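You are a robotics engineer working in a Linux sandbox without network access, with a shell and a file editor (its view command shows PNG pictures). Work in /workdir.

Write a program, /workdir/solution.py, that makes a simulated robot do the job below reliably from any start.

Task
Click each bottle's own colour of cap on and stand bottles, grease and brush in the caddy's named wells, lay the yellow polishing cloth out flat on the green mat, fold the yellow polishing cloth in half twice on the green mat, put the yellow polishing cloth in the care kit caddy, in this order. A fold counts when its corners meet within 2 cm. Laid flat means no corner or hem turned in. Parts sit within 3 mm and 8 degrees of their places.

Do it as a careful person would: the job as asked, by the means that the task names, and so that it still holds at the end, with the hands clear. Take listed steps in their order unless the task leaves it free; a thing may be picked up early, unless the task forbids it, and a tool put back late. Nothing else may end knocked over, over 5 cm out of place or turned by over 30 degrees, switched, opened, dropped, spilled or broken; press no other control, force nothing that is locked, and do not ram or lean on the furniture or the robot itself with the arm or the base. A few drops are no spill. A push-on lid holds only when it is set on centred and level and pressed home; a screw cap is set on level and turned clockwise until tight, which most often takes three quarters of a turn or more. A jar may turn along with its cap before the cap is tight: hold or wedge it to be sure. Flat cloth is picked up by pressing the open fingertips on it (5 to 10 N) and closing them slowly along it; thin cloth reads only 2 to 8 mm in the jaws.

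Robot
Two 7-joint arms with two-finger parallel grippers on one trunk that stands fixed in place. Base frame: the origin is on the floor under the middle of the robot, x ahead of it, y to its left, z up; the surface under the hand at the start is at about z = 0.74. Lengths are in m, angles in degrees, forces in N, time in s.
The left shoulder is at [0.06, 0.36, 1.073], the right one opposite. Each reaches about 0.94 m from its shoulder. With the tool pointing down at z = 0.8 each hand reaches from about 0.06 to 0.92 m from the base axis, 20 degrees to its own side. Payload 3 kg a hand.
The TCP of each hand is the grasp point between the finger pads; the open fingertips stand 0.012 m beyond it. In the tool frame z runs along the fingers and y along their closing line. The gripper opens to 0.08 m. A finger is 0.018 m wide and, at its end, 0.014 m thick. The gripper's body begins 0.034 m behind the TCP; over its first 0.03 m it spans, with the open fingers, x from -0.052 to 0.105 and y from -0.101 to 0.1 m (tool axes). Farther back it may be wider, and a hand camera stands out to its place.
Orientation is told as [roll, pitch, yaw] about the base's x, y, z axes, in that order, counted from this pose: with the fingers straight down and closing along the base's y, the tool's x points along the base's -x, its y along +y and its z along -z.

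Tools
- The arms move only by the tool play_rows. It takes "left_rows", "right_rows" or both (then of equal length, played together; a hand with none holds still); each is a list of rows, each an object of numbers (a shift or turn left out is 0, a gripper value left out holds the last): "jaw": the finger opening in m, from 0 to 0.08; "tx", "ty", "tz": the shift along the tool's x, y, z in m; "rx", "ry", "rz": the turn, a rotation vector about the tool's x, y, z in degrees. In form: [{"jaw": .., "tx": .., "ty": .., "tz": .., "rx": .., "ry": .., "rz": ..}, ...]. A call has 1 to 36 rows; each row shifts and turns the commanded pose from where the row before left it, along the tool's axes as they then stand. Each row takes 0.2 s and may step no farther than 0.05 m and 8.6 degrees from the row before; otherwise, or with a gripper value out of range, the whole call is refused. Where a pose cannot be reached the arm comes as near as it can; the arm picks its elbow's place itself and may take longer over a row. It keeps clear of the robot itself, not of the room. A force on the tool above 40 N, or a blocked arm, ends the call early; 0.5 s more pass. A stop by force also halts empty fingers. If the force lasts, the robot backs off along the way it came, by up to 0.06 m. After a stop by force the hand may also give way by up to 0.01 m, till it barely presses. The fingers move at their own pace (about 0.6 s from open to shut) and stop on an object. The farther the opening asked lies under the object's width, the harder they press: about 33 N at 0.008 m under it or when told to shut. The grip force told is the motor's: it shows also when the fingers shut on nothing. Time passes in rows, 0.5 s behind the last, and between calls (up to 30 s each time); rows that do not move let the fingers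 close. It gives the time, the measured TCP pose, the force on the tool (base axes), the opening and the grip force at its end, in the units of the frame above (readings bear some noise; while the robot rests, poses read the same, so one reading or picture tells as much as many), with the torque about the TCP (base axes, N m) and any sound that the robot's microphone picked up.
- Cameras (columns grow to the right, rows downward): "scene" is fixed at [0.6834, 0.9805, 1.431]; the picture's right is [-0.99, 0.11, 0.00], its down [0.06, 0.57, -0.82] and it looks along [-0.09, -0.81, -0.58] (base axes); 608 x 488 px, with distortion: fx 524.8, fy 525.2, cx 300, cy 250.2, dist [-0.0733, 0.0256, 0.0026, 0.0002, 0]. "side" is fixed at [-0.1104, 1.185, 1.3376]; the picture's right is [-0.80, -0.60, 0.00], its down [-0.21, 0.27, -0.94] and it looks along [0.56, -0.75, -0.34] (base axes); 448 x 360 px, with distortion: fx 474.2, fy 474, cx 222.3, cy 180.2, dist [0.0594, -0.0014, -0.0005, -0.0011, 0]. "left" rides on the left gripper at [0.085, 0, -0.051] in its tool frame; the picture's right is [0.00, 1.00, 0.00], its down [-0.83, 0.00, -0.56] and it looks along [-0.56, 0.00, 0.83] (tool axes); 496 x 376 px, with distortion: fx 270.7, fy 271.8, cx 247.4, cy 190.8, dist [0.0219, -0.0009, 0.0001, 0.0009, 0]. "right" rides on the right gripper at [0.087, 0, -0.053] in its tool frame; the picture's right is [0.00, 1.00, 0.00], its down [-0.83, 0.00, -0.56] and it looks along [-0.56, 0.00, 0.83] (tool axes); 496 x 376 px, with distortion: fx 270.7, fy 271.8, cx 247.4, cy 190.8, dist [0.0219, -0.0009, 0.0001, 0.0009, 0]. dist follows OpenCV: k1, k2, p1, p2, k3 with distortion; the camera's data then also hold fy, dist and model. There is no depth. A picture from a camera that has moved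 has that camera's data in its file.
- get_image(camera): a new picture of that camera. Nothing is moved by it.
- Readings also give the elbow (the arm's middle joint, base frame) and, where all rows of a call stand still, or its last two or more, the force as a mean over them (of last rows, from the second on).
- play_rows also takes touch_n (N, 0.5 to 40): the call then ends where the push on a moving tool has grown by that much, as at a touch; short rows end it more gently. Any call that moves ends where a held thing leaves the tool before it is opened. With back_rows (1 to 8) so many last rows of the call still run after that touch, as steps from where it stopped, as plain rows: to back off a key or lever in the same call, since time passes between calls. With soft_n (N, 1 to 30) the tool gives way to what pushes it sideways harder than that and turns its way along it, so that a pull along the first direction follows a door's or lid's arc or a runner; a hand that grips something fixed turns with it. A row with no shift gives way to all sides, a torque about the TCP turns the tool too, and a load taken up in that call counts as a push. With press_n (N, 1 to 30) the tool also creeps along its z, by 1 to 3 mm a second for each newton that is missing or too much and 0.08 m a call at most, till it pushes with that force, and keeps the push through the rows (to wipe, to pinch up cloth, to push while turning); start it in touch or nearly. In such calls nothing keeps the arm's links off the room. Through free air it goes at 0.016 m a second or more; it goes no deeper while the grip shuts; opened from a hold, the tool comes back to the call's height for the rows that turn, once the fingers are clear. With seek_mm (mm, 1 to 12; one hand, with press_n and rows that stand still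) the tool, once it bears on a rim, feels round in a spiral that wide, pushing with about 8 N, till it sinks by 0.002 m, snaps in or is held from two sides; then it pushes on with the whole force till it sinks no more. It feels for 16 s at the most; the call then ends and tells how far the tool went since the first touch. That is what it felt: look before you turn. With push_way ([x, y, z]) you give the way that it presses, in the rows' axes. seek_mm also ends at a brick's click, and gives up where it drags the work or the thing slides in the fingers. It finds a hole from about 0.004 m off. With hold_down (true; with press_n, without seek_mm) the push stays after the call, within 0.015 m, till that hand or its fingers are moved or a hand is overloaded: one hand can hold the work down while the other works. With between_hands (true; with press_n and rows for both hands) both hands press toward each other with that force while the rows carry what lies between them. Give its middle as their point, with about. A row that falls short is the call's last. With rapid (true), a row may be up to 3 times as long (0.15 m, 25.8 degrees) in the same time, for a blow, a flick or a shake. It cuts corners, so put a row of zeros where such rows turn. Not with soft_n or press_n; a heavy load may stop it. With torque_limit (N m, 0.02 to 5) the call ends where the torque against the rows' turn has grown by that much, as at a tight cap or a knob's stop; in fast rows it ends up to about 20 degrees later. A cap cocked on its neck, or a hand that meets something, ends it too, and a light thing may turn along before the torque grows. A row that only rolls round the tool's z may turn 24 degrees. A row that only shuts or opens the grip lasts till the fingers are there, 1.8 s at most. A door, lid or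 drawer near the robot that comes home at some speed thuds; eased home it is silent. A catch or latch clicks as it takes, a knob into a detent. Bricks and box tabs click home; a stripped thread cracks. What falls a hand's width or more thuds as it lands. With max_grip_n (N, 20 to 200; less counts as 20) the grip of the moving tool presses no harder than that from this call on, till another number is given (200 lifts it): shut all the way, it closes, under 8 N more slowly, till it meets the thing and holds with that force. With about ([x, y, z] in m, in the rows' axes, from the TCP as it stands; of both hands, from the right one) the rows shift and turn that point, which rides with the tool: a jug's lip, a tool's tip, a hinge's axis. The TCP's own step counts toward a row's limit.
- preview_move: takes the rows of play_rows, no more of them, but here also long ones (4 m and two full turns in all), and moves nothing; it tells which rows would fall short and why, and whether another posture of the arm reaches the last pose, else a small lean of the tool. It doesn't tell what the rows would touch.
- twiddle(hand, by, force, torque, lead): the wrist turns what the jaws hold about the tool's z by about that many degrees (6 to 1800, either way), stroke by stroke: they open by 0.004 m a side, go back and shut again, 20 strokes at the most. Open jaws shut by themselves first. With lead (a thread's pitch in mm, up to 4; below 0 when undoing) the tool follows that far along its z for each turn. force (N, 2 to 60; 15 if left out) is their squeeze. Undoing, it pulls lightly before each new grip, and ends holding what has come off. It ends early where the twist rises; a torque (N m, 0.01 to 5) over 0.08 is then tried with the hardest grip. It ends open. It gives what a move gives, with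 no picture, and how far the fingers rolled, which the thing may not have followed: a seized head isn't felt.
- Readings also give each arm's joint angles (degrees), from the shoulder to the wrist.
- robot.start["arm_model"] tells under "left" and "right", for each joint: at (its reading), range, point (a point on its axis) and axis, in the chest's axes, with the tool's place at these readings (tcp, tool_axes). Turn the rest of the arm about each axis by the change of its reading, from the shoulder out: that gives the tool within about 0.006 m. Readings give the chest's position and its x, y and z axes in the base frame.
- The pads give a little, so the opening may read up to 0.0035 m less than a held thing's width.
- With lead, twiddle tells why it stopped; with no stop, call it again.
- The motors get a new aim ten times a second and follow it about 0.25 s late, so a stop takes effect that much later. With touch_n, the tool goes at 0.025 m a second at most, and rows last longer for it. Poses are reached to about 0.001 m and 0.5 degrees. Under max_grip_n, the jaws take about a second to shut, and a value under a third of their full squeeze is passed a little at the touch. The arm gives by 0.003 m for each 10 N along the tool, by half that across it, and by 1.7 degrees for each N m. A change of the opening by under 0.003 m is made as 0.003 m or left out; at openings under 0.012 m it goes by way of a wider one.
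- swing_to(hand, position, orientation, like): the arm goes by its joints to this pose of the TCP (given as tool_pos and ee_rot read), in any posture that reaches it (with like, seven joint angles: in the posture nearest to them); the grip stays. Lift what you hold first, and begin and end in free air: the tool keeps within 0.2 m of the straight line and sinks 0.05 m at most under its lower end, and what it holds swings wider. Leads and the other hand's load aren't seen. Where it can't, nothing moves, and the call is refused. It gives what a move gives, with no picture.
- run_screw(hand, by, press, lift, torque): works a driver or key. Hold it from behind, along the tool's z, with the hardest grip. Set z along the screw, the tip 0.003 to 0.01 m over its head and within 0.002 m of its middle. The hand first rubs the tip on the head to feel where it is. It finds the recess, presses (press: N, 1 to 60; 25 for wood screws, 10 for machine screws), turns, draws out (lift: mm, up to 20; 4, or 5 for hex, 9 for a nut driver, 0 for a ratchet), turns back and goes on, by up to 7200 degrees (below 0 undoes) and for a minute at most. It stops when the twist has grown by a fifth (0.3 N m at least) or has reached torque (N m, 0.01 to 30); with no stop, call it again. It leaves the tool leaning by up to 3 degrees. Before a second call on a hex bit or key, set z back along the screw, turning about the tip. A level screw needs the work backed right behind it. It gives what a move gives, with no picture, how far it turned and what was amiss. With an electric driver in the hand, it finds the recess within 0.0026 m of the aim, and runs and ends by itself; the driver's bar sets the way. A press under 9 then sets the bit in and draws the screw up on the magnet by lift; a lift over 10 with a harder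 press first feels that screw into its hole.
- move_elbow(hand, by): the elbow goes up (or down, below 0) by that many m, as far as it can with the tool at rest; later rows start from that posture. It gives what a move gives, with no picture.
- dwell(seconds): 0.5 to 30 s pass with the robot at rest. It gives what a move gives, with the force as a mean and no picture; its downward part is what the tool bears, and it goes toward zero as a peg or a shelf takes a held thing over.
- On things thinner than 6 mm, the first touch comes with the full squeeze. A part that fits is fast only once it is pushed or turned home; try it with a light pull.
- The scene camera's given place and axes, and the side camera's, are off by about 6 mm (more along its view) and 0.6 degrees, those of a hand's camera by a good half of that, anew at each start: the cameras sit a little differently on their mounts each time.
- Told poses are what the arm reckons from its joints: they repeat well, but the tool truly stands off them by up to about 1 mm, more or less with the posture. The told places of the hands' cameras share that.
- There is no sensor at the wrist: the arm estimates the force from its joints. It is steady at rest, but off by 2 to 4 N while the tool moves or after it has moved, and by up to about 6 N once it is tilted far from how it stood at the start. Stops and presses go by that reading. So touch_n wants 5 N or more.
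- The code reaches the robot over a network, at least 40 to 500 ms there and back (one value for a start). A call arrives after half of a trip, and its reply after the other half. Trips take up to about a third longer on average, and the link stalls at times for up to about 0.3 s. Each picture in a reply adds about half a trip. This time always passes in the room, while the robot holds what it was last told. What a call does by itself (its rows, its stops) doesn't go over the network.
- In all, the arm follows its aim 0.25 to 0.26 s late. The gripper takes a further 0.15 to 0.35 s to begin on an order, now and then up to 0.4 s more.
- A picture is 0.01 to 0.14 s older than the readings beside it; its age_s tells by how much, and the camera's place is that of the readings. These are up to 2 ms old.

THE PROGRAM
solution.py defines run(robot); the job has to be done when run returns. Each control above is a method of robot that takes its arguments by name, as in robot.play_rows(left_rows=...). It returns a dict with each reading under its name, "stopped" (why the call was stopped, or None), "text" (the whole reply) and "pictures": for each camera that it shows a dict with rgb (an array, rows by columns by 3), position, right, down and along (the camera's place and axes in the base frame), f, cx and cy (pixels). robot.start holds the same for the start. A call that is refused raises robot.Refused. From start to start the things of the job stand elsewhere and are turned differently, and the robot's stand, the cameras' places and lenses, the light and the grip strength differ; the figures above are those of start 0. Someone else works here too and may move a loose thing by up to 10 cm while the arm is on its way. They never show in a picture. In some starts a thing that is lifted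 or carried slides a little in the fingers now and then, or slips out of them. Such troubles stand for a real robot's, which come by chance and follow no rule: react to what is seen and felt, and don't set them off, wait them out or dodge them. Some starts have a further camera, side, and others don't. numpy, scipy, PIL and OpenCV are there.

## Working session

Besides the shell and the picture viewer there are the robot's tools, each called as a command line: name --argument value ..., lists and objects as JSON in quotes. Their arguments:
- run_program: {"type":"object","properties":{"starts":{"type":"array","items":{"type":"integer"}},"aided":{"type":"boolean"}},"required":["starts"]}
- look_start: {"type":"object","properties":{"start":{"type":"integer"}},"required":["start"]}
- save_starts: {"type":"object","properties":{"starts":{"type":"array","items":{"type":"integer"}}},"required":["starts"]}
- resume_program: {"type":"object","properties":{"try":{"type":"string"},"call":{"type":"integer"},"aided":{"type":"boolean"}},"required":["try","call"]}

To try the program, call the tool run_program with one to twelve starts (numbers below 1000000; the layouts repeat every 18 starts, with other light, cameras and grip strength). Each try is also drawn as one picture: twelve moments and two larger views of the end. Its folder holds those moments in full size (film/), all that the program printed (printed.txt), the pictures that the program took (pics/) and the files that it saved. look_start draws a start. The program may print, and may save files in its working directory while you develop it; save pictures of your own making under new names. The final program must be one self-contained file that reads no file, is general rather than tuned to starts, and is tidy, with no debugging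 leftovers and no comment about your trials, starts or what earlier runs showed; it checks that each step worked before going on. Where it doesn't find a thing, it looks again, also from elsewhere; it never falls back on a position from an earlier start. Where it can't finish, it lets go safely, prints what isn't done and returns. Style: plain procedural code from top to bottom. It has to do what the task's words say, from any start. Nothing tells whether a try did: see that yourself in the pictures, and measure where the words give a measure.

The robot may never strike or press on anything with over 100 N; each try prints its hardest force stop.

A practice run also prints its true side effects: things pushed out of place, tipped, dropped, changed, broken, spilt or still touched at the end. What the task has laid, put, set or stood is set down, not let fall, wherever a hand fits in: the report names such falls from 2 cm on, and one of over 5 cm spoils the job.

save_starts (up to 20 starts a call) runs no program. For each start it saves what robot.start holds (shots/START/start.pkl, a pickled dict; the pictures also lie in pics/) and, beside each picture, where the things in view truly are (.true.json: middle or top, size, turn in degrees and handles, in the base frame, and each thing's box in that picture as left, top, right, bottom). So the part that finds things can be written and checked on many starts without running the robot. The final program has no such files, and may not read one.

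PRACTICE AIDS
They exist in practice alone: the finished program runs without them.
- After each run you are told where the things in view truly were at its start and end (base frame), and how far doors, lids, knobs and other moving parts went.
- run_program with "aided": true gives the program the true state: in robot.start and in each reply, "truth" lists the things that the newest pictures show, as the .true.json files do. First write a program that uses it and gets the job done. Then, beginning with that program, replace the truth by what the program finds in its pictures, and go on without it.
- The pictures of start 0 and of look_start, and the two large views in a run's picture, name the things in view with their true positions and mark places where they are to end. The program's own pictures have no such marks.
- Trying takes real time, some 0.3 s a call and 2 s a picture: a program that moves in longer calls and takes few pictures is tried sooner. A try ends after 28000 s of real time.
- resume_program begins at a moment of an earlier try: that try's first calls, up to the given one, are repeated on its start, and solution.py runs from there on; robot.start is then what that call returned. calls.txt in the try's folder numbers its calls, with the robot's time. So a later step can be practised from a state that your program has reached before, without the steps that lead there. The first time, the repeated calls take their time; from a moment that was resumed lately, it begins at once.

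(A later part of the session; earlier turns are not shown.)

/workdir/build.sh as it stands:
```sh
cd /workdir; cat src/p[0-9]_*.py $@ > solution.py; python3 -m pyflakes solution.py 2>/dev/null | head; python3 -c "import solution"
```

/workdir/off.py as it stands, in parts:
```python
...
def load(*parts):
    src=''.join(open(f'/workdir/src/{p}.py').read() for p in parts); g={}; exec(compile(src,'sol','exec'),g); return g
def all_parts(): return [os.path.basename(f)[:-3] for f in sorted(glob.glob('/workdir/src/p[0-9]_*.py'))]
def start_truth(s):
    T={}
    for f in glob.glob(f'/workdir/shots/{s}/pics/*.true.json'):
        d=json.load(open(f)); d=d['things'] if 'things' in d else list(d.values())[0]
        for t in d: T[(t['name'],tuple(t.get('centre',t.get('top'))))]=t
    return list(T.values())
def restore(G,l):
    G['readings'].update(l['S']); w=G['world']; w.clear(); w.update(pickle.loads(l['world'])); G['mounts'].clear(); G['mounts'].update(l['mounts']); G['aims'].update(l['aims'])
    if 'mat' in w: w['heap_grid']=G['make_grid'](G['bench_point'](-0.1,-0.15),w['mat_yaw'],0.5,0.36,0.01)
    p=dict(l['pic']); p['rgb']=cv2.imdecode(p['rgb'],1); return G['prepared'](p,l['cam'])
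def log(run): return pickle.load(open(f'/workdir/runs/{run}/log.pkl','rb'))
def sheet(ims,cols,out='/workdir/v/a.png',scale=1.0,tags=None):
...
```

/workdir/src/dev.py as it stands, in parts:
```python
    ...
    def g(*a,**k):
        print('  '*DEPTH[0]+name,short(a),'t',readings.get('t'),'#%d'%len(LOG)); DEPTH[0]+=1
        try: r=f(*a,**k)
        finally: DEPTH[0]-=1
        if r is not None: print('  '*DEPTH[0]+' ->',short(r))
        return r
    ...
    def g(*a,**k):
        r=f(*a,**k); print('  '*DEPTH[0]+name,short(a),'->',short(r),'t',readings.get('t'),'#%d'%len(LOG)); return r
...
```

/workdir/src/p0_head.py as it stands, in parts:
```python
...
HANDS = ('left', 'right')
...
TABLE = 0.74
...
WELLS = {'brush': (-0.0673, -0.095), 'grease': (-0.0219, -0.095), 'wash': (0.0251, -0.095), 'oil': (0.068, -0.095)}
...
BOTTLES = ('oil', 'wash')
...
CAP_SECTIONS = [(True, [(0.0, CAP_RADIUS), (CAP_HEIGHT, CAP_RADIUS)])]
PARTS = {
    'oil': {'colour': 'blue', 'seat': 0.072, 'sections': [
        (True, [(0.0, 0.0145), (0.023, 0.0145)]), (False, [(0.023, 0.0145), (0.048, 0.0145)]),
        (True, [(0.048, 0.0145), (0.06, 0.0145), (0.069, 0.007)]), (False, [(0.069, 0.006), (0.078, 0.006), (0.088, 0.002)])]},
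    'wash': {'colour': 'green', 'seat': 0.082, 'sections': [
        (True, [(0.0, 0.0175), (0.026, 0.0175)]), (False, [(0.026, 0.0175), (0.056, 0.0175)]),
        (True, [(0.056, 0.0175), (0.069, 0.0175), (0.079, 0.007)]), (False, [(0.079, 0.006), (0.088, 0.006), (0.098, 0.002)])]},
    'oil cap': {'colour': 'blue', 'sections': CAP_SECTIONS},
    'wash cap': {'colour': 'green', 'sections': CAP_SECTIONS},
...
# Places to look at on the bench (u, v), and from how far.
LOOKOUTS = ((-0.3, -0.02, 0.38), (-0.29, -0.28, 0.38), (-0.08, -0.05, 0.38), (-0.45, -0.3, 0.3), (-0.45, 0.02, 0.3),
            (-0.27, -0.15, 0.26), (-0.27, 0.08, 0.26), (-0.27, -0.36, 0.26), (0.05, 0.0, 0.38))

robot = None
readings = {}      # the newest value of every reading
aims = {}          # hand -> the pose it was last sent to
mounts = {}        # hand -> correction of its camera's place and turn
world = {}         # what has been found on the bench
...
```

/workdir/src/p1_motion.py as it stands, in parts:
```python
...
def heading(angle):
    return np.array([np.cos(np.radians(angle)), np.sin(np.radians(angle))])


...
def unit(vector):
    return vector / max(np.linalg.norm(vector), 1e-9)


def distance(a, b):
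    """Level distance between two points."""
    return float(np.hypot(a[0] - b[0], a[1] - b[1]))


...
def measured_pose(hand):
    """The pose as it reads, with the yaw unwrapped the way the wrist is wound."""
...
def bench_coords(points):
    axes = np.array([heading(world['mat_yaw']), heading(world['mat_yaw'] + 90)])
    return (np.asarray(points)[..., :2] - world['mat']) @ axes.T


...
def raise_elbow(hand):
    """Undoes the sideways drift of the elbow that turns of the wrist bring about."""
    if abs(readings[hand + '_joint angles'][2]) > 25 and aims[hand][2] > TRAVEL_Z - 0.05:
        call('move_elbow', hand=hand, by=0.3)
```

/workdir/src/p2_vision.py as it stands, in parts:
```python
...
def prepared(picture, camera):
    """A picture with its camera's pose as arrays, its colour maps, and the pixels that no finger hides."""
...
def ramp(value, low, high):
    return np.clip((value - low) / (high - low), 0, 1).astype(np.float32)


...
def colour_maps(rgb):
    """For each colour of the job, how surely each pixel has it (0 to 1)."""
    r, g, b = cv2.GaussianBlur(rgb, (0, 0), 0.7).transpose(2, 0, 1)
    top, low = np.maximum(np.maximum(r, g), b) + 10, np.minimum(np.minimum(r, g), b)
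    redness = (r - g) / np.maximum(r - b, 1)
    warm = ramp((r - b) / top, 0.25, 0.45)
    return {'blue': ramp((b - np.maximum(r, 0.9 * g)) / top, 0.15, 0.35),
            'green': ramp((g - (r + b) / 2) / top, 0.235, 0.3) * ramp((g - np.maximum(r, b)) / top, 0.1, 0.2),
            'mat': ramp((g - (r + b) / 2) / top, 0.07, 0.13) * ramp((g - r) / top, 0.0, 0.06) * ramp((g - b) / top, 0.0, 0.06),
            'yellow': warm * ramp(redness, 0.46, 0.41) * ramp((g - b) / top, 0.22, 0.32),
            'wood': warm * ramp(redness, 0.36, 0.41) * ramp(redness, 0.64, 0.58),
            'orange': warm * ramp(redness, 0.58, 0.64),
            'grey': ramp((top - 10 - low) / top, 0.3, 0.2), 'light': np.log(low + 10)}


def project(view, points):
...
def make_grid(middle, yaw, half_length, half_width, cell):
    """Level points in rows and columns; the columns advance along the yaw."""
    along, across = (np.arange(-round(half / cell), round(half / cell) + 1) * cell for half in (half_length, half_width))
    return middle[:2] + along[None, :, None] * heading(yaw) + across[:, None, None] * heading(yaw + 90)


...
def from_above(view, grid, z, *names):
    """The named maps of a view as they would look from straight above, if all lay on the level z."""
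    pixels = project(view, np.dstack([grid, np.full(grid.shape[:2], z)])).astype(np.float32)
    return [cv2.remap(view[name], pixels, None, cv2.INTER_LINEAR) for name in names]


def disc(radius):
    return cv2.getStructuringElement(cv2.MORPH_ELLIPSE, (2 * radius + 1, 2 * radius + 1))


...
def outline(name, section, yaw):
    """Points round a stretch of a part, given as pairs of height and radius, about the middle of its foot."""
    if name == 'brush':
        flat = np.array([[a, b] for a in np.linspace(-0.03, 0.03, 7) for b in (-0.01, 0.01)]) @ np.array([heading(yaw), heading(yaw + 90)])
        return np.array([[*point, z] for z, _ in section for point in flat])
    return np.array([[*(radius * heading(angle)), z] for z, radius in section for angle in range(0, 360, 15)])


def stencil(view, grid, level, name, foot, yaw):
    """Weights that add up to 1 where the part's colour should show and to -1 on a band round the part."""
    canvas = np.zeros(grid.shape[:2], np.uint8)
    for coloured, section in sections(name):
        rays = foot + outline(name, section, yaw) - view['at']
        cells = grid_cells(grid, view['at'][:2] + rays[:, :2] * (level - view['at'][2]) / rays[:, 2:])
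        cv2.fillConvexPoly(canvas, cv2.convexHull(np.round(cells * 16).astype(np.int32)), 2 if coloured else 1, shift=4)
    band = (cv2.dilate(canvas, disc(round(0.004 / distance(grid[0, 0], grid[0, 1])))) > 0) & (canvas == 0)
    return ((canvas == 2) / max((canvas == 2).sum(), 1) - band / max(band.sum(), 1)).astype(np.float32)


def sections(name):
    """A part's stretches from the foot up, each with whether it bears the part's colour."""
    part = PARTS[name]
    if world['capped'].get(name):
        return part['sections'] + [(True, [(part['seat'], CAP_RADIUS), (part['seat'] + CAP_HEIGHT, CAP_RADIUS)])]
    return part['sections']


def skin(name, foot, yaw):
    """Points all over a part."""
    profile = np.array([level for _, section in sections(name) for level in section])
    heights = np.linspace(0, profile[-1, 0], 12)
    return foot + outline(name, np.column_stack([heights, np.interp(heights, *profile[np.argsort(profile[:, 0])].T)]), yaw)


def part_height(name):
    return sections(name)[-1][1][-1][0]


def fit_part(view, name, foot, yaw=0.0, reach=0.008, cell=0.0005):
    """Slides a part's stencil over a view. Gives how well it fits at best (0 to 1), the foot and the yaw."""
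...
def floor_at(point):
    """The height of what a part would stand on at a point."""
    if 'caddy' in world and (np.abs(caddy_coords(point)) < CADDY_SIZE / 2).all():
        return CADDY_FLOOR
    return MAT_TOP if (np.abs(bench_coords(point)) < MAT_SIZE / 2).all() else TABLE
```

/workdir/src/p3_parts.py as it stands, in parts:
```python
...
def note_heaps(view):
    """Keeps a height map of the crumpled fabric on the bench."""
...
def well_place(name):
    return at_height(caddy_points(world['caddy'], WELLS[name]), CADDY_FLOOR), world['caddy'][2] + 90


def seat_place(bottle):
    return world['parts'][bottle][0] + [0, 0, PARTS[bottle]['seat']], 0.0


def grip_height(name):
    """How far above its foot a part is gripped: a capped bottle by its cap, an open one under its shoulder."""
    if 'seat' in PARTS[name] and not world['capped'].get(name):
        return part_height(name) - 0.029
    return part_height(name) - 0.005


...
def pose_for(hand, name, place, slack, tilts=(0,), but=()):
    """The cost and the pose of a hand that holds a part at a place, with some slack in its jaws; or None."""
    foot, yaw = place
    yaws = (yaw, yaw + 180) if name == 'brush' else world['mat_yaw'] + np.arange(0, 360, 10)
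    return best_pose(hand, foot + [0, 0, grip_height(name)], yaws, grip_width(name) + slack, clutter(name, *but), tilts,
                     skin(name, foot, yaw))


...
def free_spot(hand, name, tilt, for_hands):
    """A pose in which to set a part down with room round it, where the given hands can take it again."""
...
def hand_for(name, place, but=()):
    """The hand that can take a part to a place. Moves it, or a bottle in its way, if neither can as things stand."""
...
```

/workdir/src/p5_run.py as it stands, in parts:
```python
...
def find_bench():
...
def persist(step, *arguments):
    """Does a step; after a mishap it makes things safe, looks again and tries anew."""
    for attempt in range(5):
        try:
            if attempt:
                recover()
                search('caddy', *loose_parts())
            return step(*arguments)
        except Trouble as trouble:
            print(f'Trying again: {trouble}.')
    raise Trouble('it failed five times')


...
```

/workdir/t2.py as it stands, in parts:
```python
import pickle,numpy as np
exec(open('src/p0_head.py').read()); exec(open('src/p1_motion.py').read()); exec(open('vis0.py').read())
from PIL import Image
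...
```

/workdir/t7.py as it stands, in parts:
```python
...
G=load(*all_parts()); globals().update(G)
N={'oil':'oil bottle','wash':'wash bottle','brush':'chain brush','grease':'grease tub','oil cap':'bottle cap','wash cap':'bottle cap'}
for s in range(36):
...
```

```bash
cd /workdir; for s in 1 4 7 8 13 16; do echo "== $s"; grep -E "Trying|Could|!" runs/012_start$s/out.txt | cut -c1-170 | uniq -c | head -8; done; head -12 runs/012_start1/out.txt | cut -c1-150;  head -8 runs/012_start4/out.txt | cut -c1-150; head -60 runs/012_start7/out.txt | cut -c1-190
```

```text
== 1
      1   ! 26.2 ['right hand out of reach, approached as far as the arm can: row 1']
      4 Trying again: could not find the wash cap.
      1   ! 217.4 ['left hand out of reach, approached as far as the arm can: row 1']
      1   ! 232.0 ['left hand out of reach, approached as far as the arm can: row 1']
      1   ! 249.9 ['left hand out of reach, approached as far as the arm can: row 1']
      1 Trying again: could not find the wash cap.
== 4
      1   ! 5.3 ['right hand out of reach, approached as far as the arm can: row 1']
      1   ! 13.6 ['left hand out of reach, approached as far as the arm can: row 1']
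      1   ! 33.6 ['left hand out of reach, approached as far as the arm can: row 1']
      1 Trying again: could not find the wash cap.
      1   ! 54.4 ['left hand out of reach, approached as far as the arm can: row 1']
      1   ! 74.1 ['left hand out of reach, approached as far as the arm can: row 1']
      1 Trying again: could not find the wash cap.
      1   ! 95.0 ['left hand out of reach, approached as far as the arm can: row 1']
== 7
      1   ! 7.6 ['right hand out of reach, approached as far as the arm can: row 1']
      1   ! 57.8 ['heard: snap']
      1   ! 80.2 ['heard: snap']
      5 Trying again: no hand can get at the brush.
== 8
      1   ! 8.5 ['left hand out of reach, approached as far as the arm can: row 1']
      1     ! 20.0 ['right hand out of reach, approached as far as the arm can: row 1']
      1   ! 47.2 ['heard: snap']
      1     ! 56.5 ['right hand out of reach, approached as far as the arm can: row 1']
      1   ! 99.5 ['heard: snap']
      1       ! 104.1 ['right hand out of reach, approached as far as the arm can: row 1']
      1       ! 145.6 ['right hand out of reach, approached as far as the arm can: row 1']
      1 Trying again: no hand can take the brush to its place.
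== 13
      1   ! 6.5 ['left hand out of reach, approached as far as the arm can: row 1']
      1   ! 25.8 ['right hand out of reach, approached as far as the arm can: row 1']
      1     ! 32.2 ['right hand out of reach, approached as far as the arm can: row 1']
      1     ! 49.7 ['right hand out of reach, approached as far as the arm can: row 1']
      1   ! 68.0 ['heard: snap']
      1 Trying again: the wash cap is not where it was seen.
      1       ! 284.2 ['right hand out of reach, approached as far as the arm can: row 1']
      1 Trying again: the wash cap is not where it was seen.
== 16
      1   ! 27.5 ['right hand out of reach, approached as far as the arm can: row 1']
      1     ! 43.5 ['left hand out of reach, approached as far as the arm can: row 1']
      1   ! 72.2 ['heard: snap']
      1     ! 107.2 ['stops so far: 1, the hardest at 40 N', 'stopped in row 1 (left hand): the force on the tool passed its limit at 40 N (the readings are from after the stop);
      1 Trying again: stopped in row 1 (left hand): the force on the tool passed its limit at 40 N (the readings are from after the stop); the commanded pose is now the measured 
      1   ! 108.5 ['stops so far: 1, the hardest at 40 N']
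      1   ! 110.8 ['stops so far: 1, the hardest at 40 N']
      1   ! 112.6 ['stops so far: 1, the hardest at 40 N']
search (caddy,oil,wash,oil cap,wash cap,brush,grease) t 0.0 #0
  note_things (dict) -> (oil,wash,caddy,brush,grease) t 2.2 #1
  note_things (dict) -> (oil,wash,grease) t 8.8 #2
  note_things (dict) -> (oil) t 13.7 #3
  note_things (dict) -> (wash) t 15.8 #4
  note_things (dict) -> (caddy,brush,grease) t 19.5 #5
  ! 26.2 ['right hand out of reach, approached as far as the arm can: row 1']
  note_things (dict) -> (oil,wash) t 28.7 #6
  note_things (dict) -> (caddy,brush,grease,oil cap) t 31.1 #7
  note_things (dict) -> (wash) t 37.6 #8
  note_things (dict) -> () t 40.7 #9
Trying again: could not find the wash cap.
search (caddy,oil,wash,oil cap,wash cap,brush,grease) t 0.0 #0
  ! 5.3 ['right hand out of reach, approached as far as the arm can: row 1']
  note_things (dict) -> (brush,grease,caddy,oil cap,wash,oil) t 7.2 #1
  ! 13.6 ['left hand out of reach, approached as far as the arm can: row 1']
  note_things (dict) -> (wash,oil cap,grease,oil) t 18.0 #2
  note_things (dict) -> (wash,grease,oil) t 22.6 #3
  note_things (dict) -> (wash,oil) t 24.5 #4
  note_things (dict) -> (caddy,brush,oil cap,grease) t 31.9 #5
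search (caddy,oil,wash,oil cap,wash cap,brush,grease) t 0.0 #0
  note_things (dict) -> (brush,wash,grease,caddy,oil cap,oil) t 1.9 #1
  ! 7.6 ['right hand out of reach, approached as far as the arm can: row 1']
  note_things (dict) -> (wash) t 9.2 #2
  note_things (dict) -> (oil) t 11.9 #3
  note_things (dict) -> (oil) t 16.9 #4
  note_things (dict) -> (brush,wash cap,grease,caddy,oil cap) t 19.9 #5
click_cap (oil) t 19.9 #5
  calibrate (left) t 19.9 #5
  pick (left,oil cap) t 34.0 #9
    note_things (dict,oil cap) -> (brush,oil cap,grease,wash cap) t 36.4 #10
    lower (left,[0.5467, 0.2834, 0.755, -15.0, 0.0, -0.0],0.0230,0.0000,7) -> -0.0003 t 41.6 #10
  note_things (dict,oil) -> (wash,grease,oil) t 51.0 #11
  lower (left,[0.6538, 0.1346, 0.827, -15.0, 0.0, -0.0],0.0250,0.0040) -> 0.0017 t 55.5 #11
  ! 57.8 ['heard: snap']
click_cap (wash) t 60.2 #11
  calibrate (left) t 60.2 #11
  pick (left,wash cap) t 60.2 #11
    note_things (dict,wash cap) -> (brush,wash cap) t 62.5 #12
    lower (left,[0.4854, 0.3196, 0.755, -5.0, 0.0, -0.0],0.0230,0.0000,7) -> 0.0002 t 67.9 #12
  note_things (dict,wash) -> (wash,oil) t 73.6 #13
  lower (left,[0.6973, 0.0413, 0.837, -25.0, 0.0, -0.0],0.0250,0.0040) -> 0.0020 t 77.9 #13
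  ! 80.2 ['heard: snap']
stand_in_well (brush) t 82.9 #13
  shift (brush,(left,right)) t 82.9 #13
Trying again: no hand can get at the brush.
recover () t 82.9 #13
search (caddy,oil,wash,brush,grease) t 82.9 #13
  note_things (dict) -> (brush,wash,caddy,grease,oil) t 85.7 #14
  note_things (dict) -> (wash,oil) t 87.8 #15
stand_in_well (brush) t 87.8 #15
  shift (brush,(left,right)) t 87.8 #15
Trying again: no hand can get at the brush.
recover () t 87.8 #15
search (caddy,oil,wash,brush,grease) t 87.8 #15
  note_things (dict) -> (brush,wash,caddy,grease,oil) t 89.8 #16
  note_things (dict) -> (wash,oil) t 92.0 #17
stand_in_well (brush) t 92.0 #17
  shift (brush,(left,right)) t 92.0 #17
Trying again: no hand can get at the brush.
recover () t 92.0 #17
search (caddy,oil,wash,brush,grease) t 92.0 #17
  note_things (dict) -> (brush,wash,caddy,grease,oil) t 94.0 #18
  note_things (dict) -> (wash,oil) t 96.1 #19
stand_in_well (brush) t 96.1 #19
  shift (brush,(left,right)) t 96.1 #19
Trying again: no hand can get at the brush.
recover () t 96.1 #19
search (caddy,oil,wash,brush,grease) t 96.1 #19
  note_things (dict) -> (brush,wash,caddy,grease,oil) t 98.0 #20
  note_things (dict) -> (wash,oil) t 100.1 #21
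stand_in_well (brush) t 100.1 #21
  shift (brush,(left,right)) t 100.1 #21
Trying again: no hand can get at the brush.
Traceback (most recent call last):
  File "solution.py", line 1089, in run
    try: _run(r)
         ~~~~^^^
  File "solution.py", line 1046, in run
    persist(stand_in_well, name)
```

```bash
cd /workdir; cat > t9.py <<'E'
from off import *
G=load(*all_parts()); globals().update(G)
ims=[];tags=[]
for s,ks in((1,(0,4,6)),(4,(0,4,6)),(7,(0,4)),(13,(0,12,13,14))):
    L=log(f'012_start{s}')
    for k in ks:
        v=restore(G,L[k]); im=v['rgb'].copy()*(0.6+0.4*v['free'][...,None]); 
        im[v['green']>0.5]=(255,0,255); ims.append(im); tags.append(f"{s}/{k} {L[k]['by'][-2:]}")
sheet(ims,4,tags=tags,scale=0.75)
E
python3 t9.py; sed -n '/stand_in_well/,$p' runs/012_start8/out.txt | head -24 | cut -c1-150;  sed -n '/click_cap (wash/,$p' runs/012_start16/out.txt | head -24 | cut -c1-150
```

```text
stand_in_well (brush) t 103.0 #13
  shift (brush,(left,right)) t 103.0 #13
    calibrate (right) t 103.0 #13
    pick (right,brush,(0,10,-10,20,-20,-30)) t 103.0 #13
      ! 104.1 ['right hand out of reach, approached as far as the arm can: row 1']
      note_things (dict,brush) -> (brush) t 106.3 #14
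      lower (right,[0.5374, 0.1593, 0.771, 9.71, 0.0, 0.0],0.0230,0.0000,7) -> -0.0005 t 111.6 #14
    set_down (right,(left,right)) t 114.5 #14
      lower (right,[0.6911, -0.0585, 0.771, 25.5341, 0.0, 0.0],0.0200,0.0080) -> -0.0002 t 121.5 #14
  shift (brush,(left,right)) t 124.5 #14
    calibrate (right) t 124.5 #14
    pick (right,brush,(0,10,-10,20,-20,-30)) t 124.5 #14
      note_things (dict,brush) -> (oil,brush) t 125.8 #15
      lower (right,[0.6918, -0.0586, 0.771, 25.6916, 0.0, 0.0],0.0230,0.0000,7) -> -0.0009 t 131.4 #15
    set_down (right,(left,right)) t 133.8 #15
      lower (right,[0.4931, 0.2244, 0.771, 53.4572, 0.0, 0.0],0.0200,0.0080) -> -0.0007 t 141.2 #15
  shift (brush,(left,right)) t 144.5 #15
    calibrate (right) t 144.5 #15
    pick (right,brush,(0,10,-10,20,-20,-30)) t 144.5 #15
      ! 145.6 ['right hand out of reach, approached as far as the arm can: row 1']
      note_things (dict,brush) -> (brush) t 146.9 #16
      lower (right,[0.4937, 0.2246, 0.771, 54.0316, 0.0, 0.0],0.0230,0.0000,7) -> 0.0009 t 152.3 #16
    set_down (right,(left,right)) t 154.9 #16
      lower (right,[0.4931, 0.2244, 0.771, 53.4509, 0.0, 0.0],0.0200,0.0080) -> 0.0012 t 160.7 #16
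click_cap (wash) t 76.0 #13
  shift (wash,(left)) t 76.0 #13
    calibrate (left) t 76.0 #13
    pick (left,wash,(0,10,-10,20,-20,-30)) t 76.0 #13
      note_things (dict,wash) -> (wash cap,oil,caddy,wash) t 77.8 #14
      lower (left,[0.5237, 0.1486, 0.809, -25.0, 0.0, -0.0],0.0470,0.0000,7) -> -0.0001 t 84.4 #14
    set_down (left,(left)) t 87.5 #14
      lower (left,[0.5035, 0.3594, 0.811, -5.0, 0.0, -0.0],0.0200,0.0080) -> -0.0001 t 94.6 #14
  calibrate (left) t 97.8 #14
  pick (left,wash cap) t 97.8 #14
    note_things (dict,wash cap) -> (wash cap) t 99.8 #15
    lower (left,[0.5543, 0.1993, 0.755, -15.0, 0.0, -0.0],0.0230,0.0000,7) -> 0.0006 t 106.0 #15
    ! 107.2 ['stops so far: 1, the hardest at 40 N', 'stopped in row 1 (left hand): the force on the tool passed its limit at 40 N (the readings are f
Trying again: stopped in row 1 (left hand): the force on the tool passed its limit at 40 N (the readings are from after the stop); the commanded pose 
recover () t 107.2 #15
  ! 108.5 ['stops so far: 1, the hardest at 40 N']
  ! 110.8 ['stops so far: 1, the hardest at 40 N']
search (caddy,oil,wash,wash cap,brush,grease) t 110.8 #15
  ! 112.6 ['stops so far: 1, the hardest at 40 N']
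  note_things (dict) -> (wash cap,brush,caddy,wash,oil) t 112.6 #16
  ! 117.6 ['stops so far: 1, the hardest at 40 N']
  ! 122.6 ['stops so far: 1, the hardest at 40 N']
  note_things (dict) -> (oil,brush) t 122.6 #17
  ! 127.4 ['stops so far: 1, the hardest at 40 N']
```

View /workdir/v/a.png

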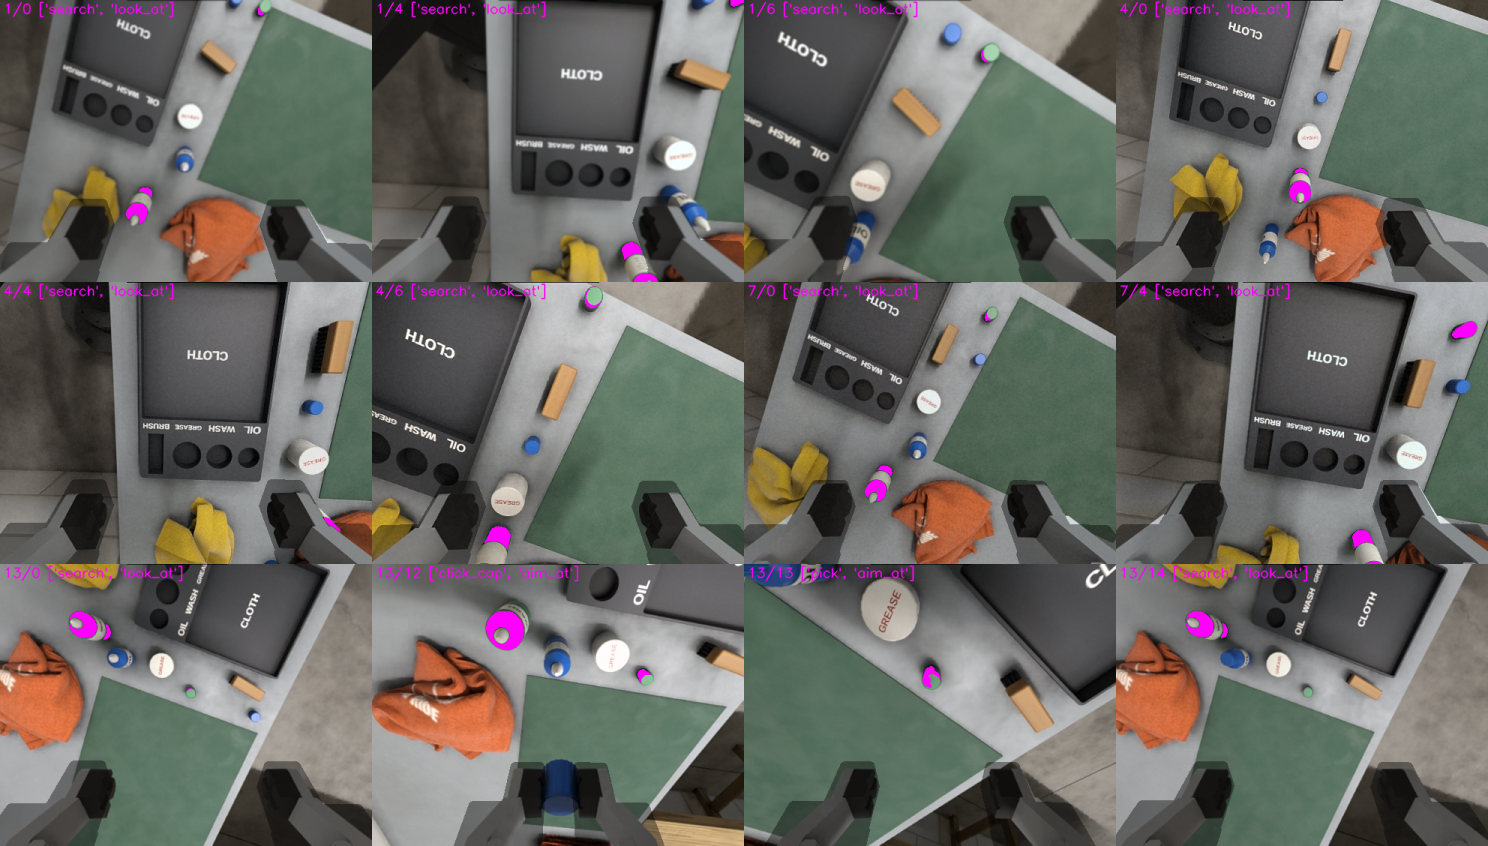

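```bash
cd /workdir; sed -n '/stand_in_well/,$p' runs/012_start16/out.txt | grep -v "stops so far: 1, the hardest at 40 N'\]" | head -22 | cut -c1-150; cat > t10.py <<'E'
from off import *
G=load(*all_parts()); globals().update(G)
for s in(1,4,7,8,13,16):
    L=log(f'012_start{s}'); o=[]
    for l in L[:14]:
        v=restore(G,l); r,g,b=cv2.GaussianBlur(v['rgb'],(0,0),0.7).transpose(2,0,1); ch=g-(r+b)/2
        m=cv2.erode((v['mat']>0.9).astype(np.uint8),disc(4))>0
        for t in l['truth']:
            if t['name']=='bottle cap' and t['centre'][2]<0.76:
                p=project(v,np.array(t['centre'])+[0,0,0.01]).astype(int)
                if 6<p[0]<490 and 6<p[1]<250 and (g-b)[p[1],p[0]]>15 and m.sum()>3000:
                    o.append([int(np.median(ch[p[1]-1:p[1]+2,p[0]-1:p[0]+2])),int(g[p[1],p[0]]),*np.percentile(ch[m],[50,97]).astype(int).tolist()])
    print(s,o)
L=log('012_start16'); sheet([restore(G,L[k])['rgb'] for k in (14,15,18,20,21,22,23,24)],4,scale=0.7,tags=(14,15,18,20,21,22,23,24))
E
python3 t10.py
```

```text
stand_in_well (brush) t 150.2 #20
  shift (oil,(left)) t 150.2 #20
    calibrate (left) t 150.2 #20
    pick (left,oil,(0,10,-10,20,-20,-30)) t 150.2 #20
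      note_things (dict,oil) -> (oil,brush) t 158.0 #21
      lower (left,[0.6126, 0.0725, 0.827, -25.0, 0.0, -0.0],0.0230,0.0000,7) -> -0.0002 t 163.6 #21
    set_down (left,(left)) t 166.3 #21
      lower (left,[0.5742, 0.2604, 0.829, -15.0, 0.0, -0.0],0.0200,0.0080) -> -0.0004 t 172.6 #21
  shift (brush,(left,right)) t 175.5 #21
    calibrate (right) t 175.5 #21
    pick (right,brush,(0,10,-10,20,-20,-30)) t 201.7 #25
      note_things (dict,brush) -> (brush) t 204.7 #26
      lower (right,[0.6784, 0.0168, 0.771, 50.3315, 0.0, 0.0],0.0230,0.0000,7) -> 0.0004 t 210.7 #26
    set_down (right,(left,right)) t 213.3 #26
      lower (right,[0.6308, 0.0058, 0.771, 32.6663, 0.0, 0.0],0.0200,0.0080) -> 0.0030 t 219.9 #26
  shift (brush,(left,right)) t 223.4 #26
    calibrate (right) t 223.4 #26
    pick (right,brush,(0,10,-10,20,-20,-30)) t 223.4 #26
      note_things (dict,brush) -> (brush) t 224.9 #27
      lower (right,[0.6296, 0.0065, 0.771, 33.3873, 0.0, 0.0],0.0230,0.0000,7) -> 0.0006 t 230.7 #27
    set_down (right,(left,right)) t 233.3 #27
      lower (right,[0.6166, -0.0083, 0.771, 32.2991, 0.0, 0.0],0.0200,0.0080) -> 0.0008 t 239.6 #27
1 [[38, 199, 20, 22], [40, 212, 21, 23], [39, 204, 20, 22]]
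4 [[49, 195, 22, 24]]
7 [[34, 180, 19, 21], [59, 152, 19, 32], [64, 141, 20, 23], [48, 162, 19, 22], [58, 115, 19, 22]]
8 [[57, 149, 21, 54], [64, 134, 21, 46], [51, 109, 23, 26], [67, 152, 22, 65], [46, 180, 22, 43], [71, 148, 41, 78]]
13 [[49, 178, 21, 23], [42, 185, 20, 21], [42, 192, 20, 41], [45, 95, 20, 22], [63, 146, 20, 49], [47, 152, 23, 25], [53, 114, 21, 24], [49, 193, 21, 38], [43, 153, 20, 22]]
16 [[47, 136, 18, 20], [35, 152, 18, 28], [53, 99, 16, 17], [64, 128, 19, 61], [51, 100, 20, 22], [67, 135, 20, 63], [47, 94, 18, 20], [60, 118, 18, 54]]
```

View /workdir/v/a.png

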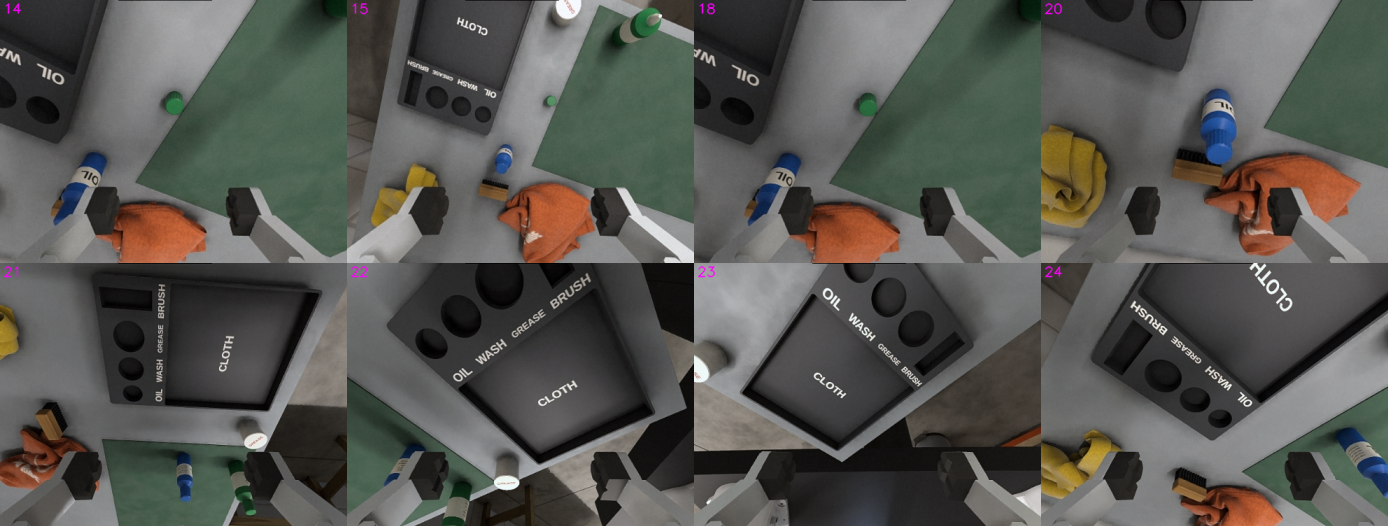

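```bash
cd /workdir; python3 - <<'E'
s=open('src/p2_vision.py').read()
s=s.replace("""    return {'blue': ramp((b - np.maximum(r, 0.9 * g)) / top, 0.15, 0.35),
            'green': ramp((g - (r + b) / 2) / top, 0.235, 0.3) * ramp((g - np.maximum(r, b)) / top, 0.1, 0.2),
            'mat': ramp((g - (r + b) / 2) / top, 0.07, 0.13) * ramp((g - r) / top, 0.0, 0.06) * ramp((g - b) / top, 0.0, 0.06),
""","""    greenness = g - (r + b) / 2
    greenish = ramp(greenness / top, 0.07, 0.13) * ramp((g - np.maximum(r, b)) / top, 0.0, 0.06)
    of_mat = greenness[(greenish > 0.9) & (greenness < 0.22 * top)]
    glaring = ramp(greenness / (np.percentile(of_mat, 80) if len(of_mat) > 3000 else 20), 1.25, 1.55)
    return {'blue': ramp((b - np.maximum(r, 0.9 * g)) / np.minimum(top, 150), 0.14, 0.32), 'mat': greenish,
            'green': greenish * np.maximum(ramp(greenness / top, 0.235, 0.3), glaring),
""")
open('src/p2_vision.py','w').write(s)
E
cat > t11.py <<'E'
from off import *
G=load(*all_parts()); globals().update(G)
from scipy.optimize import minimize
N={'oil':'oil bottle','wash':'wash bottle','brush':'chain brush','grease':'grease tub','oil cap':'bottle cap','wash cap':'bottle cap'}
D={n:[] for n in PARTS}
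for s in(7,8,13,16):
    L=log(f'012_start{s}'); fin=L[-1]['mounts']
    for l in L[:30]:
        if l['cam'] not in fin: continue
        l['mounts']=fin; v=restore(G,l)
        if v['at'][2]>1.05: continue
        for n in PARTS:
            for t in l['truth']:
                if t['name']!=N[n] or t['tilt']>1 or t['foot_top_z'][0]>0.743: continue
                f=np.r_[t['centre'][:2],t['foot_top_z'][0]]; px=project(v,skin(n,f,t['yaw']+90)).astype(int)
                if px.min()<3 or px[:,0].max()>492 or px[:,1].max()>372 or v['free'][px[:,1],px[:,0]].min()<1: continue
                r=fit_part(v,n,f,t['yaw']+90,0.005)
                if r[0]>0.5: D[n].append((v,f,t['yaw']+90,dict(world['capped']),s))
def report(n):
    E=[]
    for v,f,y,c,s in D[n]:
        world['capped']=c; r=fit_part(v,n,f,y,0.005); d=unit((f-v['at'])[:2]); e=(r[1]-f)[:2]*1000
        E.append([r[0],e@d,e@[-d[1],d[0]],r[2]-y if n=='brush' else 0])
    E=np.array(E); print(n,len(E),'score',np.round(np.percentile(E[:,0],[10,50]),2),'mean',np.round(E[:,1:].mean(0),2),'sd',np.round(E[:,1:].std(0),2))
for n in PARTS: report(n)
for n,x0 in(('oil',[14.5,23,48,60,69,7,6]),('wash',[17.5,26,56,69,79,7,6])):
    H=PARTS[n]['seat']+0.016
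    def setp(x):
        r,a,b,c,d,rn,rz=np.array(x)/1000
        PARTS[n]['sections']=[(True,[(0,r),(a,r)]),(False,[(a,r),(b,r)]),(True,[(b,r),(c,r),(d,rn)]),(False,[(d,rz),(H-0.01,rz),(H,0.002)])]
    data=[]
    for v,f,y,c,s in D[n][:24]:
        world['capped']=c; lev=f[2]+0.07; g=make_grid(f,0,0.11,0.11,0.0007); data.append((v,f,c,lev,g,from_above(v,g,lev,PARTS[n]['colour'])[0]))
    def cost(x):
        setp([x0[0],*x]); e=0
        for v,f,c,lev,g,col in data:
            world['capped']=c; w=stencil(v,g[3:-3,3:-3],lev,n,f,0); m=(w>0).astype(np.float32)
            cv=cv2.dilate((w!=0).astype(np.uint8),disc(8))
            e+=cv2.matchTemplate(col,(2*m-1)*cv,cv2.TM_CCORR).max()/(col[3:-3,3:-3]*cv).sum()
        return -e/len(data)
    x=np.array(x0[1:],float); best=cost(x)
    for st in(2,1,1,0.5):
        for i in range(6):
            for d in(st,-st):
                while True:
                    y=x.copy(); y[i]+=d; c=cost(y)
                    if c<best-1e-4: x,best=y,c
                    else: break
    print(n,x,best); setp([x0[0],*x]); report(n)
E
time python3 t11.py
```

```text
oil 19 score [0.76 0.83] mean [2.05 0.16 0.  ] sd [1.6 1.1 0. ]
wash 21 score [0.75 0.81] mean [2.71 0.28 0.  ] sd [1.27 1.13 0.  ]
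oil cap 17 score [0.85 0.9 ] mean [ 0.2  -0.04  0.  ] sd [1.01 1.57 0.  ]
wash cap 30 score [0.72 0.77] mean [-0.27  0.32  0.  ] sd [0.71 1.39 0.  ]
brush 40 score [0.69 0.84] mean [-0.33  0.38 -0.16] sd [0.86 1.27 1.74]
grease 27 score [0.75 0.96] mean [-0.04  0.83  0.  ] sd [0.88 0.82 0.  ]
oil [36.  36.5 92.  77.   7.   4. ] -0.9800663
oil 19 score [0.37 0.5 ] mean [-4.55  0.13  0.  ] sd [1.13 1.04 0.  ]
wash [33. 40. 81. 87.  7.  4.] -0.9559316
wash 21 score [0.53 0.57] mean [-2.06  0.27  0.  ] sd [1.58 1.29 0.  ]
real	0m36.854s
user	0m35.866s
sys	0m2.018s
```

```bash
cd /workdir; python3 - <<'E'
s=open('t11.py').read()
s=s[:s.index("for n in PARTS: report(n)")]
s+='''
for n,r in(('oil',0.0145),('wash',0.0175)):
    Z=np.arange(-0.01,0.11,0.0005); T=[]
    for v,f,y,c,s in D[n]:
        if c.get(n): continue
        d=unit((v['at']-f)[:2])
        if distance(v['at'],f)<0.07: continue
        p=project(v,np.c_[np.tile(f[:2]+r*d,(len(Z),1)),f[2]+Z]).astype(np.float32)
        col=cv2.remap(v[PARTS[n]['colour']],p[None],None,cv2.INTER_LINEAR)[0]>0.5
        T.append(np.round(Z[1:][col[1:]!=col[:-1]]*1000,1).tolist())
    print(n,T[:10])
import collections
R=collections.defaultdict(list)
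for n in('oil cap','wash cap','brush','grease'):
    for v,f,y,c,s in D[n]:
        world['capped']=c; r=fit_part(v,n,f,y,0.005); R[s,v['camera']].append((r[1]-f)[:2]*1000)
for k,e in R.items(): print(k,len(e),np.round(np.mean(e,0),1),np.round(np.std(e,0),1))
out=[]
for n in('oil','wash'):
  for v,f,y,c,s in [d for d in D[n] if d[0]['at'][2]<0.98 and not d[3].get(n)][:3]:
    im=cv2.resize(v['rgb'],None,fx=4,fy=4,interpolation=cv2.INTER_CUBIC); world['capped']=c
    for _,sec in sections(n):
        cv2.polylines(im,[cv2.convexHull((project(v,f+outline(n,sec,0))*4+1.5).astype(np.int32))],True,(255,0,255),1)
    m=project(v,f+[0,0,0.055])*4; out.append(cv2.getRectSubPix(im,(460,460),tuple(m)))
sheet(out,3)
'''
open('t12.py','w').write(s)
E
python3 t12.py
```

```text
oil [[2.0, 29.0, 53.5, 78.0], [2.0, 26.5, 51.5, 94.0], [2.5, 27.5, 53.0, 79.0], [1.5, 27.5, 52.5, 77.5], [7.5, 23.5, 53.0, 95.5], [1.5, 27.0, 52.5, 80.0], [1.5, 28.0, 53.0, 77.5], [-1.0, 21.5, 49.5, 91.5], [1.0, 28.0, 52.5, 77.5], [-0.5, 25.0, 50.5, 93.5]]
wash [[3.0, 30.0, 63.0, 89.5], [2.5, 28.0, 61.0, 93.5], [13.5, 26.0, 62.5], [9.5, 28.0, 62.5, 94.0], [2.5, 28.0, 61.5, 89.0], [2.0, 28.0, 62.0, 89.5], [64.5], [1.0, 26.0, 60.5, 94.0], [2.5, 28.0, 61.5, 91.5], [61.5]]
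(7, 'left') 17 [ 1.1 -0. ] [1.1 0.8]
(8, 'right') 31 [-0.1  0.5] [0.5 0.8]
(13, 'right') 43 [-1.1  0.9] [0.8 0.9]
(16, 'left') 17 [-1.2 -0.8] [0.5 0.7]
(16, 'right') 6 [ 0.3 -0.4] [0.5 0.8]
```

View /workdir/v/a.png

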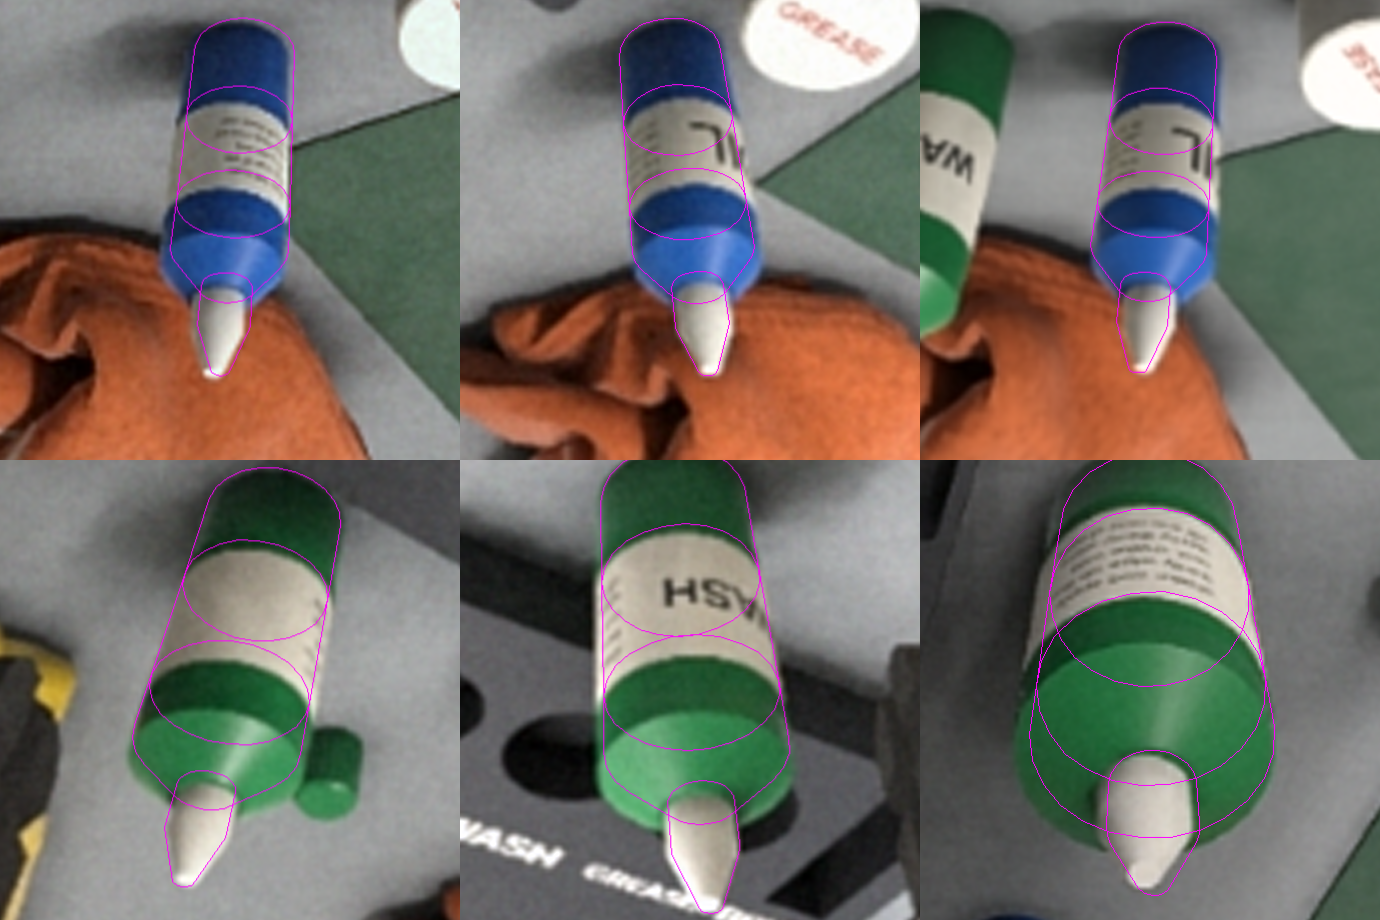

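```bash
cd /workdir; python3 - <<'E'
s=open('src/p0_head.py').read()
a=s.index("PARTS = {"); b=s.index("    'oil cap'")
s=s[:a]+"""PARTS = {
    'oil': {'colour': 'blue', 'seat': 0.072, 'sections': [
        (True, [(0.0, 0.0145), (0.027, 0.0145)]), (False, [(0.027, 0.0145), (0.052, 0.0145)]),
        (True, [(0.052, 0.0145), (0.064, 0.0145), (0.072, 0.007)]), (False, [(0.072, 0.006), (0.078, 0.006), (0.088, 0.002)])]},
    'wash': {'colour': 'green', 'seat': 0.082, 'sections': [
        (True, [(0.0, 0.0175), (0.028, 0.0175)]), (False, [(0.028, 0.0175), (0.061, 0.0175)]),
        (True, [(0.061, 0.0175), (0.074, 0.0175), (0.082, 0.007)]), (False, [(0.082, 0.006), (0.088, 0.006), (0.098, 0.002)])]},
"""+s[b:]
s=s.replace("LOOKOUTS = ((-0.3, -0.02, 0.38), (-0.29, -0.28, 0.38),","LOOKOUTS = ((-0.3, 0.04, 0.38), (-0.29, -0.26, 0.38),")
open('src/p0_head.py','w').write(s)
s=open('src/p3_parts.py').read()
s=s.replace("""        return part_height(name) - 0.029
    return part_height(name) - 0.005
""","""        return part_height(name) - 0.028
    return 0.038 if name in ('brush', 'grease') else part_height(name) - 0.003
""")
open('src/p3_parts.py','w').write(s)
s=open('src/p1_motion.py').read()
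s=s.replace("[2]) > 25 and","[2]) > 45 and")
open('src/p1_motion.py','w').write(s)
s=open('t11.py').read(); open('t11.py','w').write(s[:s.index("for n,x0 in")])
E
python3 t11.py
cat > t13.py <<'E'
from off import *
G=load(*all_parts()); globals().update(G)
N={'oil':'oil bottle','wash':'wash bottle','brush':'chain brush','grease':'grease tub'}
class Stop(Exception): pass
for s in range(18):
    st=pickle.load(open(f'shots/{s}/start.pkl','rb')); readings.update(st); world.clear(); T=start_truth(s)+start_truth(s+18)
    world.update(shoulders={hand: np.array(st['arm_model'][hand]['point'][0]) for hand in HANDS},parts={}, held={}, capped={}, stowed=set())
    aims.update({hand: measured_pose(hand) for hand in HANDS}); mounts.clear()
    class R: start=st
    G['robot']=R; find_bench()
    for c in('left','right'): note_heaps(prepared(st['pictures'][c],c))
    try:
        for n in N: t=[t for t in T if t['name']==N[n]][0]; world['parts'][n]=np.r_[t['centre'][:2],TABLE],t['yaw']+90
        caps=list({tuple(t['centre']) for t in T if t['name']=='bottle cap'})
        for n,c in zip(('oil cap','wash cap'),caps): world['parts'][n]=np.r_[c[:2],TABLE],0
        t=[t for t in T if t['name']=='care kit caddy' and 'centre' in t][0]; world['caddy']=np.r_[t['centre'][:2],t['yaw']+180]; world['parts']['wash cap']
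    except Exception as e: print(s,'incomplete'); continue
    o=[]; cur={}
    def fpick(h,n,tilts=(0,)):
        p=pose_for(h,n,world['parts'][n],0.016,tilts)[1]; cur.update(n=n,t=p[4:]@heading(p[3])); del world['parts'][n]
    def fset(h,fh):
        p=free_spot(h,cur['n'],cur['t'],fh); world['parts'][cur['n']]=np.r_[p[:2],floor_at(p)],p[3]; o.append(f"[shift {cur['n']} {h[0]} tilt {cur['t']:.0f} to {np.round(bench_coords(p)+[0.418,0],2)}]")
    G.update(pick=fpick,set_down=fset,calibrate=lambda h:mounts.update({h:np.zeros(6)})); t0=time.time()
    try:
        for b in BOTTLES:
            h=hand_for(b+' cap',lambda:seat_place(b),[b]); mounts[h]=np.zeros(6); o.append(h[0]); del world['parts'][b+' cap']; world['capped'][b]=True
        for n in WELLS:
            h=hand_for(n,lambda:well_place(n)); mounts[h]=np.zeros(6); o.append(h[0]); world['parts'][n]=well_place(n); world['stowed'].add(n)
    except Trouble as e: o.append(str(e))
    print(s,' '.join(o),round(time.time()-t0,1))
E
python3 t13.py
```

```text
oil 19 score [0.82 0.89] mean [0.33 0.17 0.  ] sd [0.46 1.09 0.  ]
wash 21 score [0.8  0.85] mean [0.28 0.27 0.  ] sd [0.93 1.21 0.  ]
oil cap 17 score [0.85 0.9 ] mean [ 0.2  -0.04  0.  ] sd [1.01 1.57 0.  ]
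wash cap 30 score [0.72 0.77] mean [-0.27  0.32  0.  ] sd [0.71 1.39 0.  ]
brush 40 score [0.69 0.84] mean [-0.33  0.38 -0.16] sd [0.86 1.27 1.74]
grease 27 score [0.75 0.96] mean [-0.04  0.83  0.  ] sd [0.88 0.82 0.  ]
0 r r r r r r 0.4
1 l l l l l l 0.4
2 l l l [shift oil l tilt 0 to [0.24 0.13]] l l l 0.7
3 r [shift oil l tilt 0 to [0.26 0.13]] l r r l l 0.8
4 r r r r r r 0.3
5 r r r [shift wash l tilt 0 to [0.24 0.13]] r l r 0.6
6 l r l r r r 0.4
7 l l l l l l 0.4
8 l l l [shift oil l tilt 0 to [0.24 0.13]] l l l 0.8
9 l l l l l l 0.4
10 l r l r r r 0.4
11 l l l [shift wash l tilt 0 to [0.24 0.13]] l l l 0.7
12 l r l r r r 0.4
13 r r l l r r 0.4
14 l l l l l l 0.4
15 l l l [shift wash l tilt 0 to [0.24 0.13]] l l l 0.8
16 [shift wash l tilt 0 to [0.26 0.13]] l l [shift oil l tilt 0 to [0.24 0.01]] l l l l 1.2
17 l r l [shift oil l tilt 0 to [0.24 0.13]] r r l 0.8
```

```bash
cd /workdir; sed -i 's/make_grid(bench_point(-0.18, -0.07), world\[.mat_yaw.\], 0.2, 0.19, 0.02)/make_grid(bench_point(-0.18, -0.09), world["mat_yaw"], 0.2, 0.18, 0.02)/; s/world\["mat_yaw"\]/world['"'"'mat_yaw'"'"']/' src/p3_parts.py; sed -i 's/for attempt in range(5):/for attempt in range(TRIES):/' src/p5_run.py; sed -i 's/^robot = None/TRIES = 5\n\nrobot = None/' src/p0_head.py; echo "TRIES=2" >> src/dev.py; bash build.sh src/dev.py
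```

```text
(no output)
```

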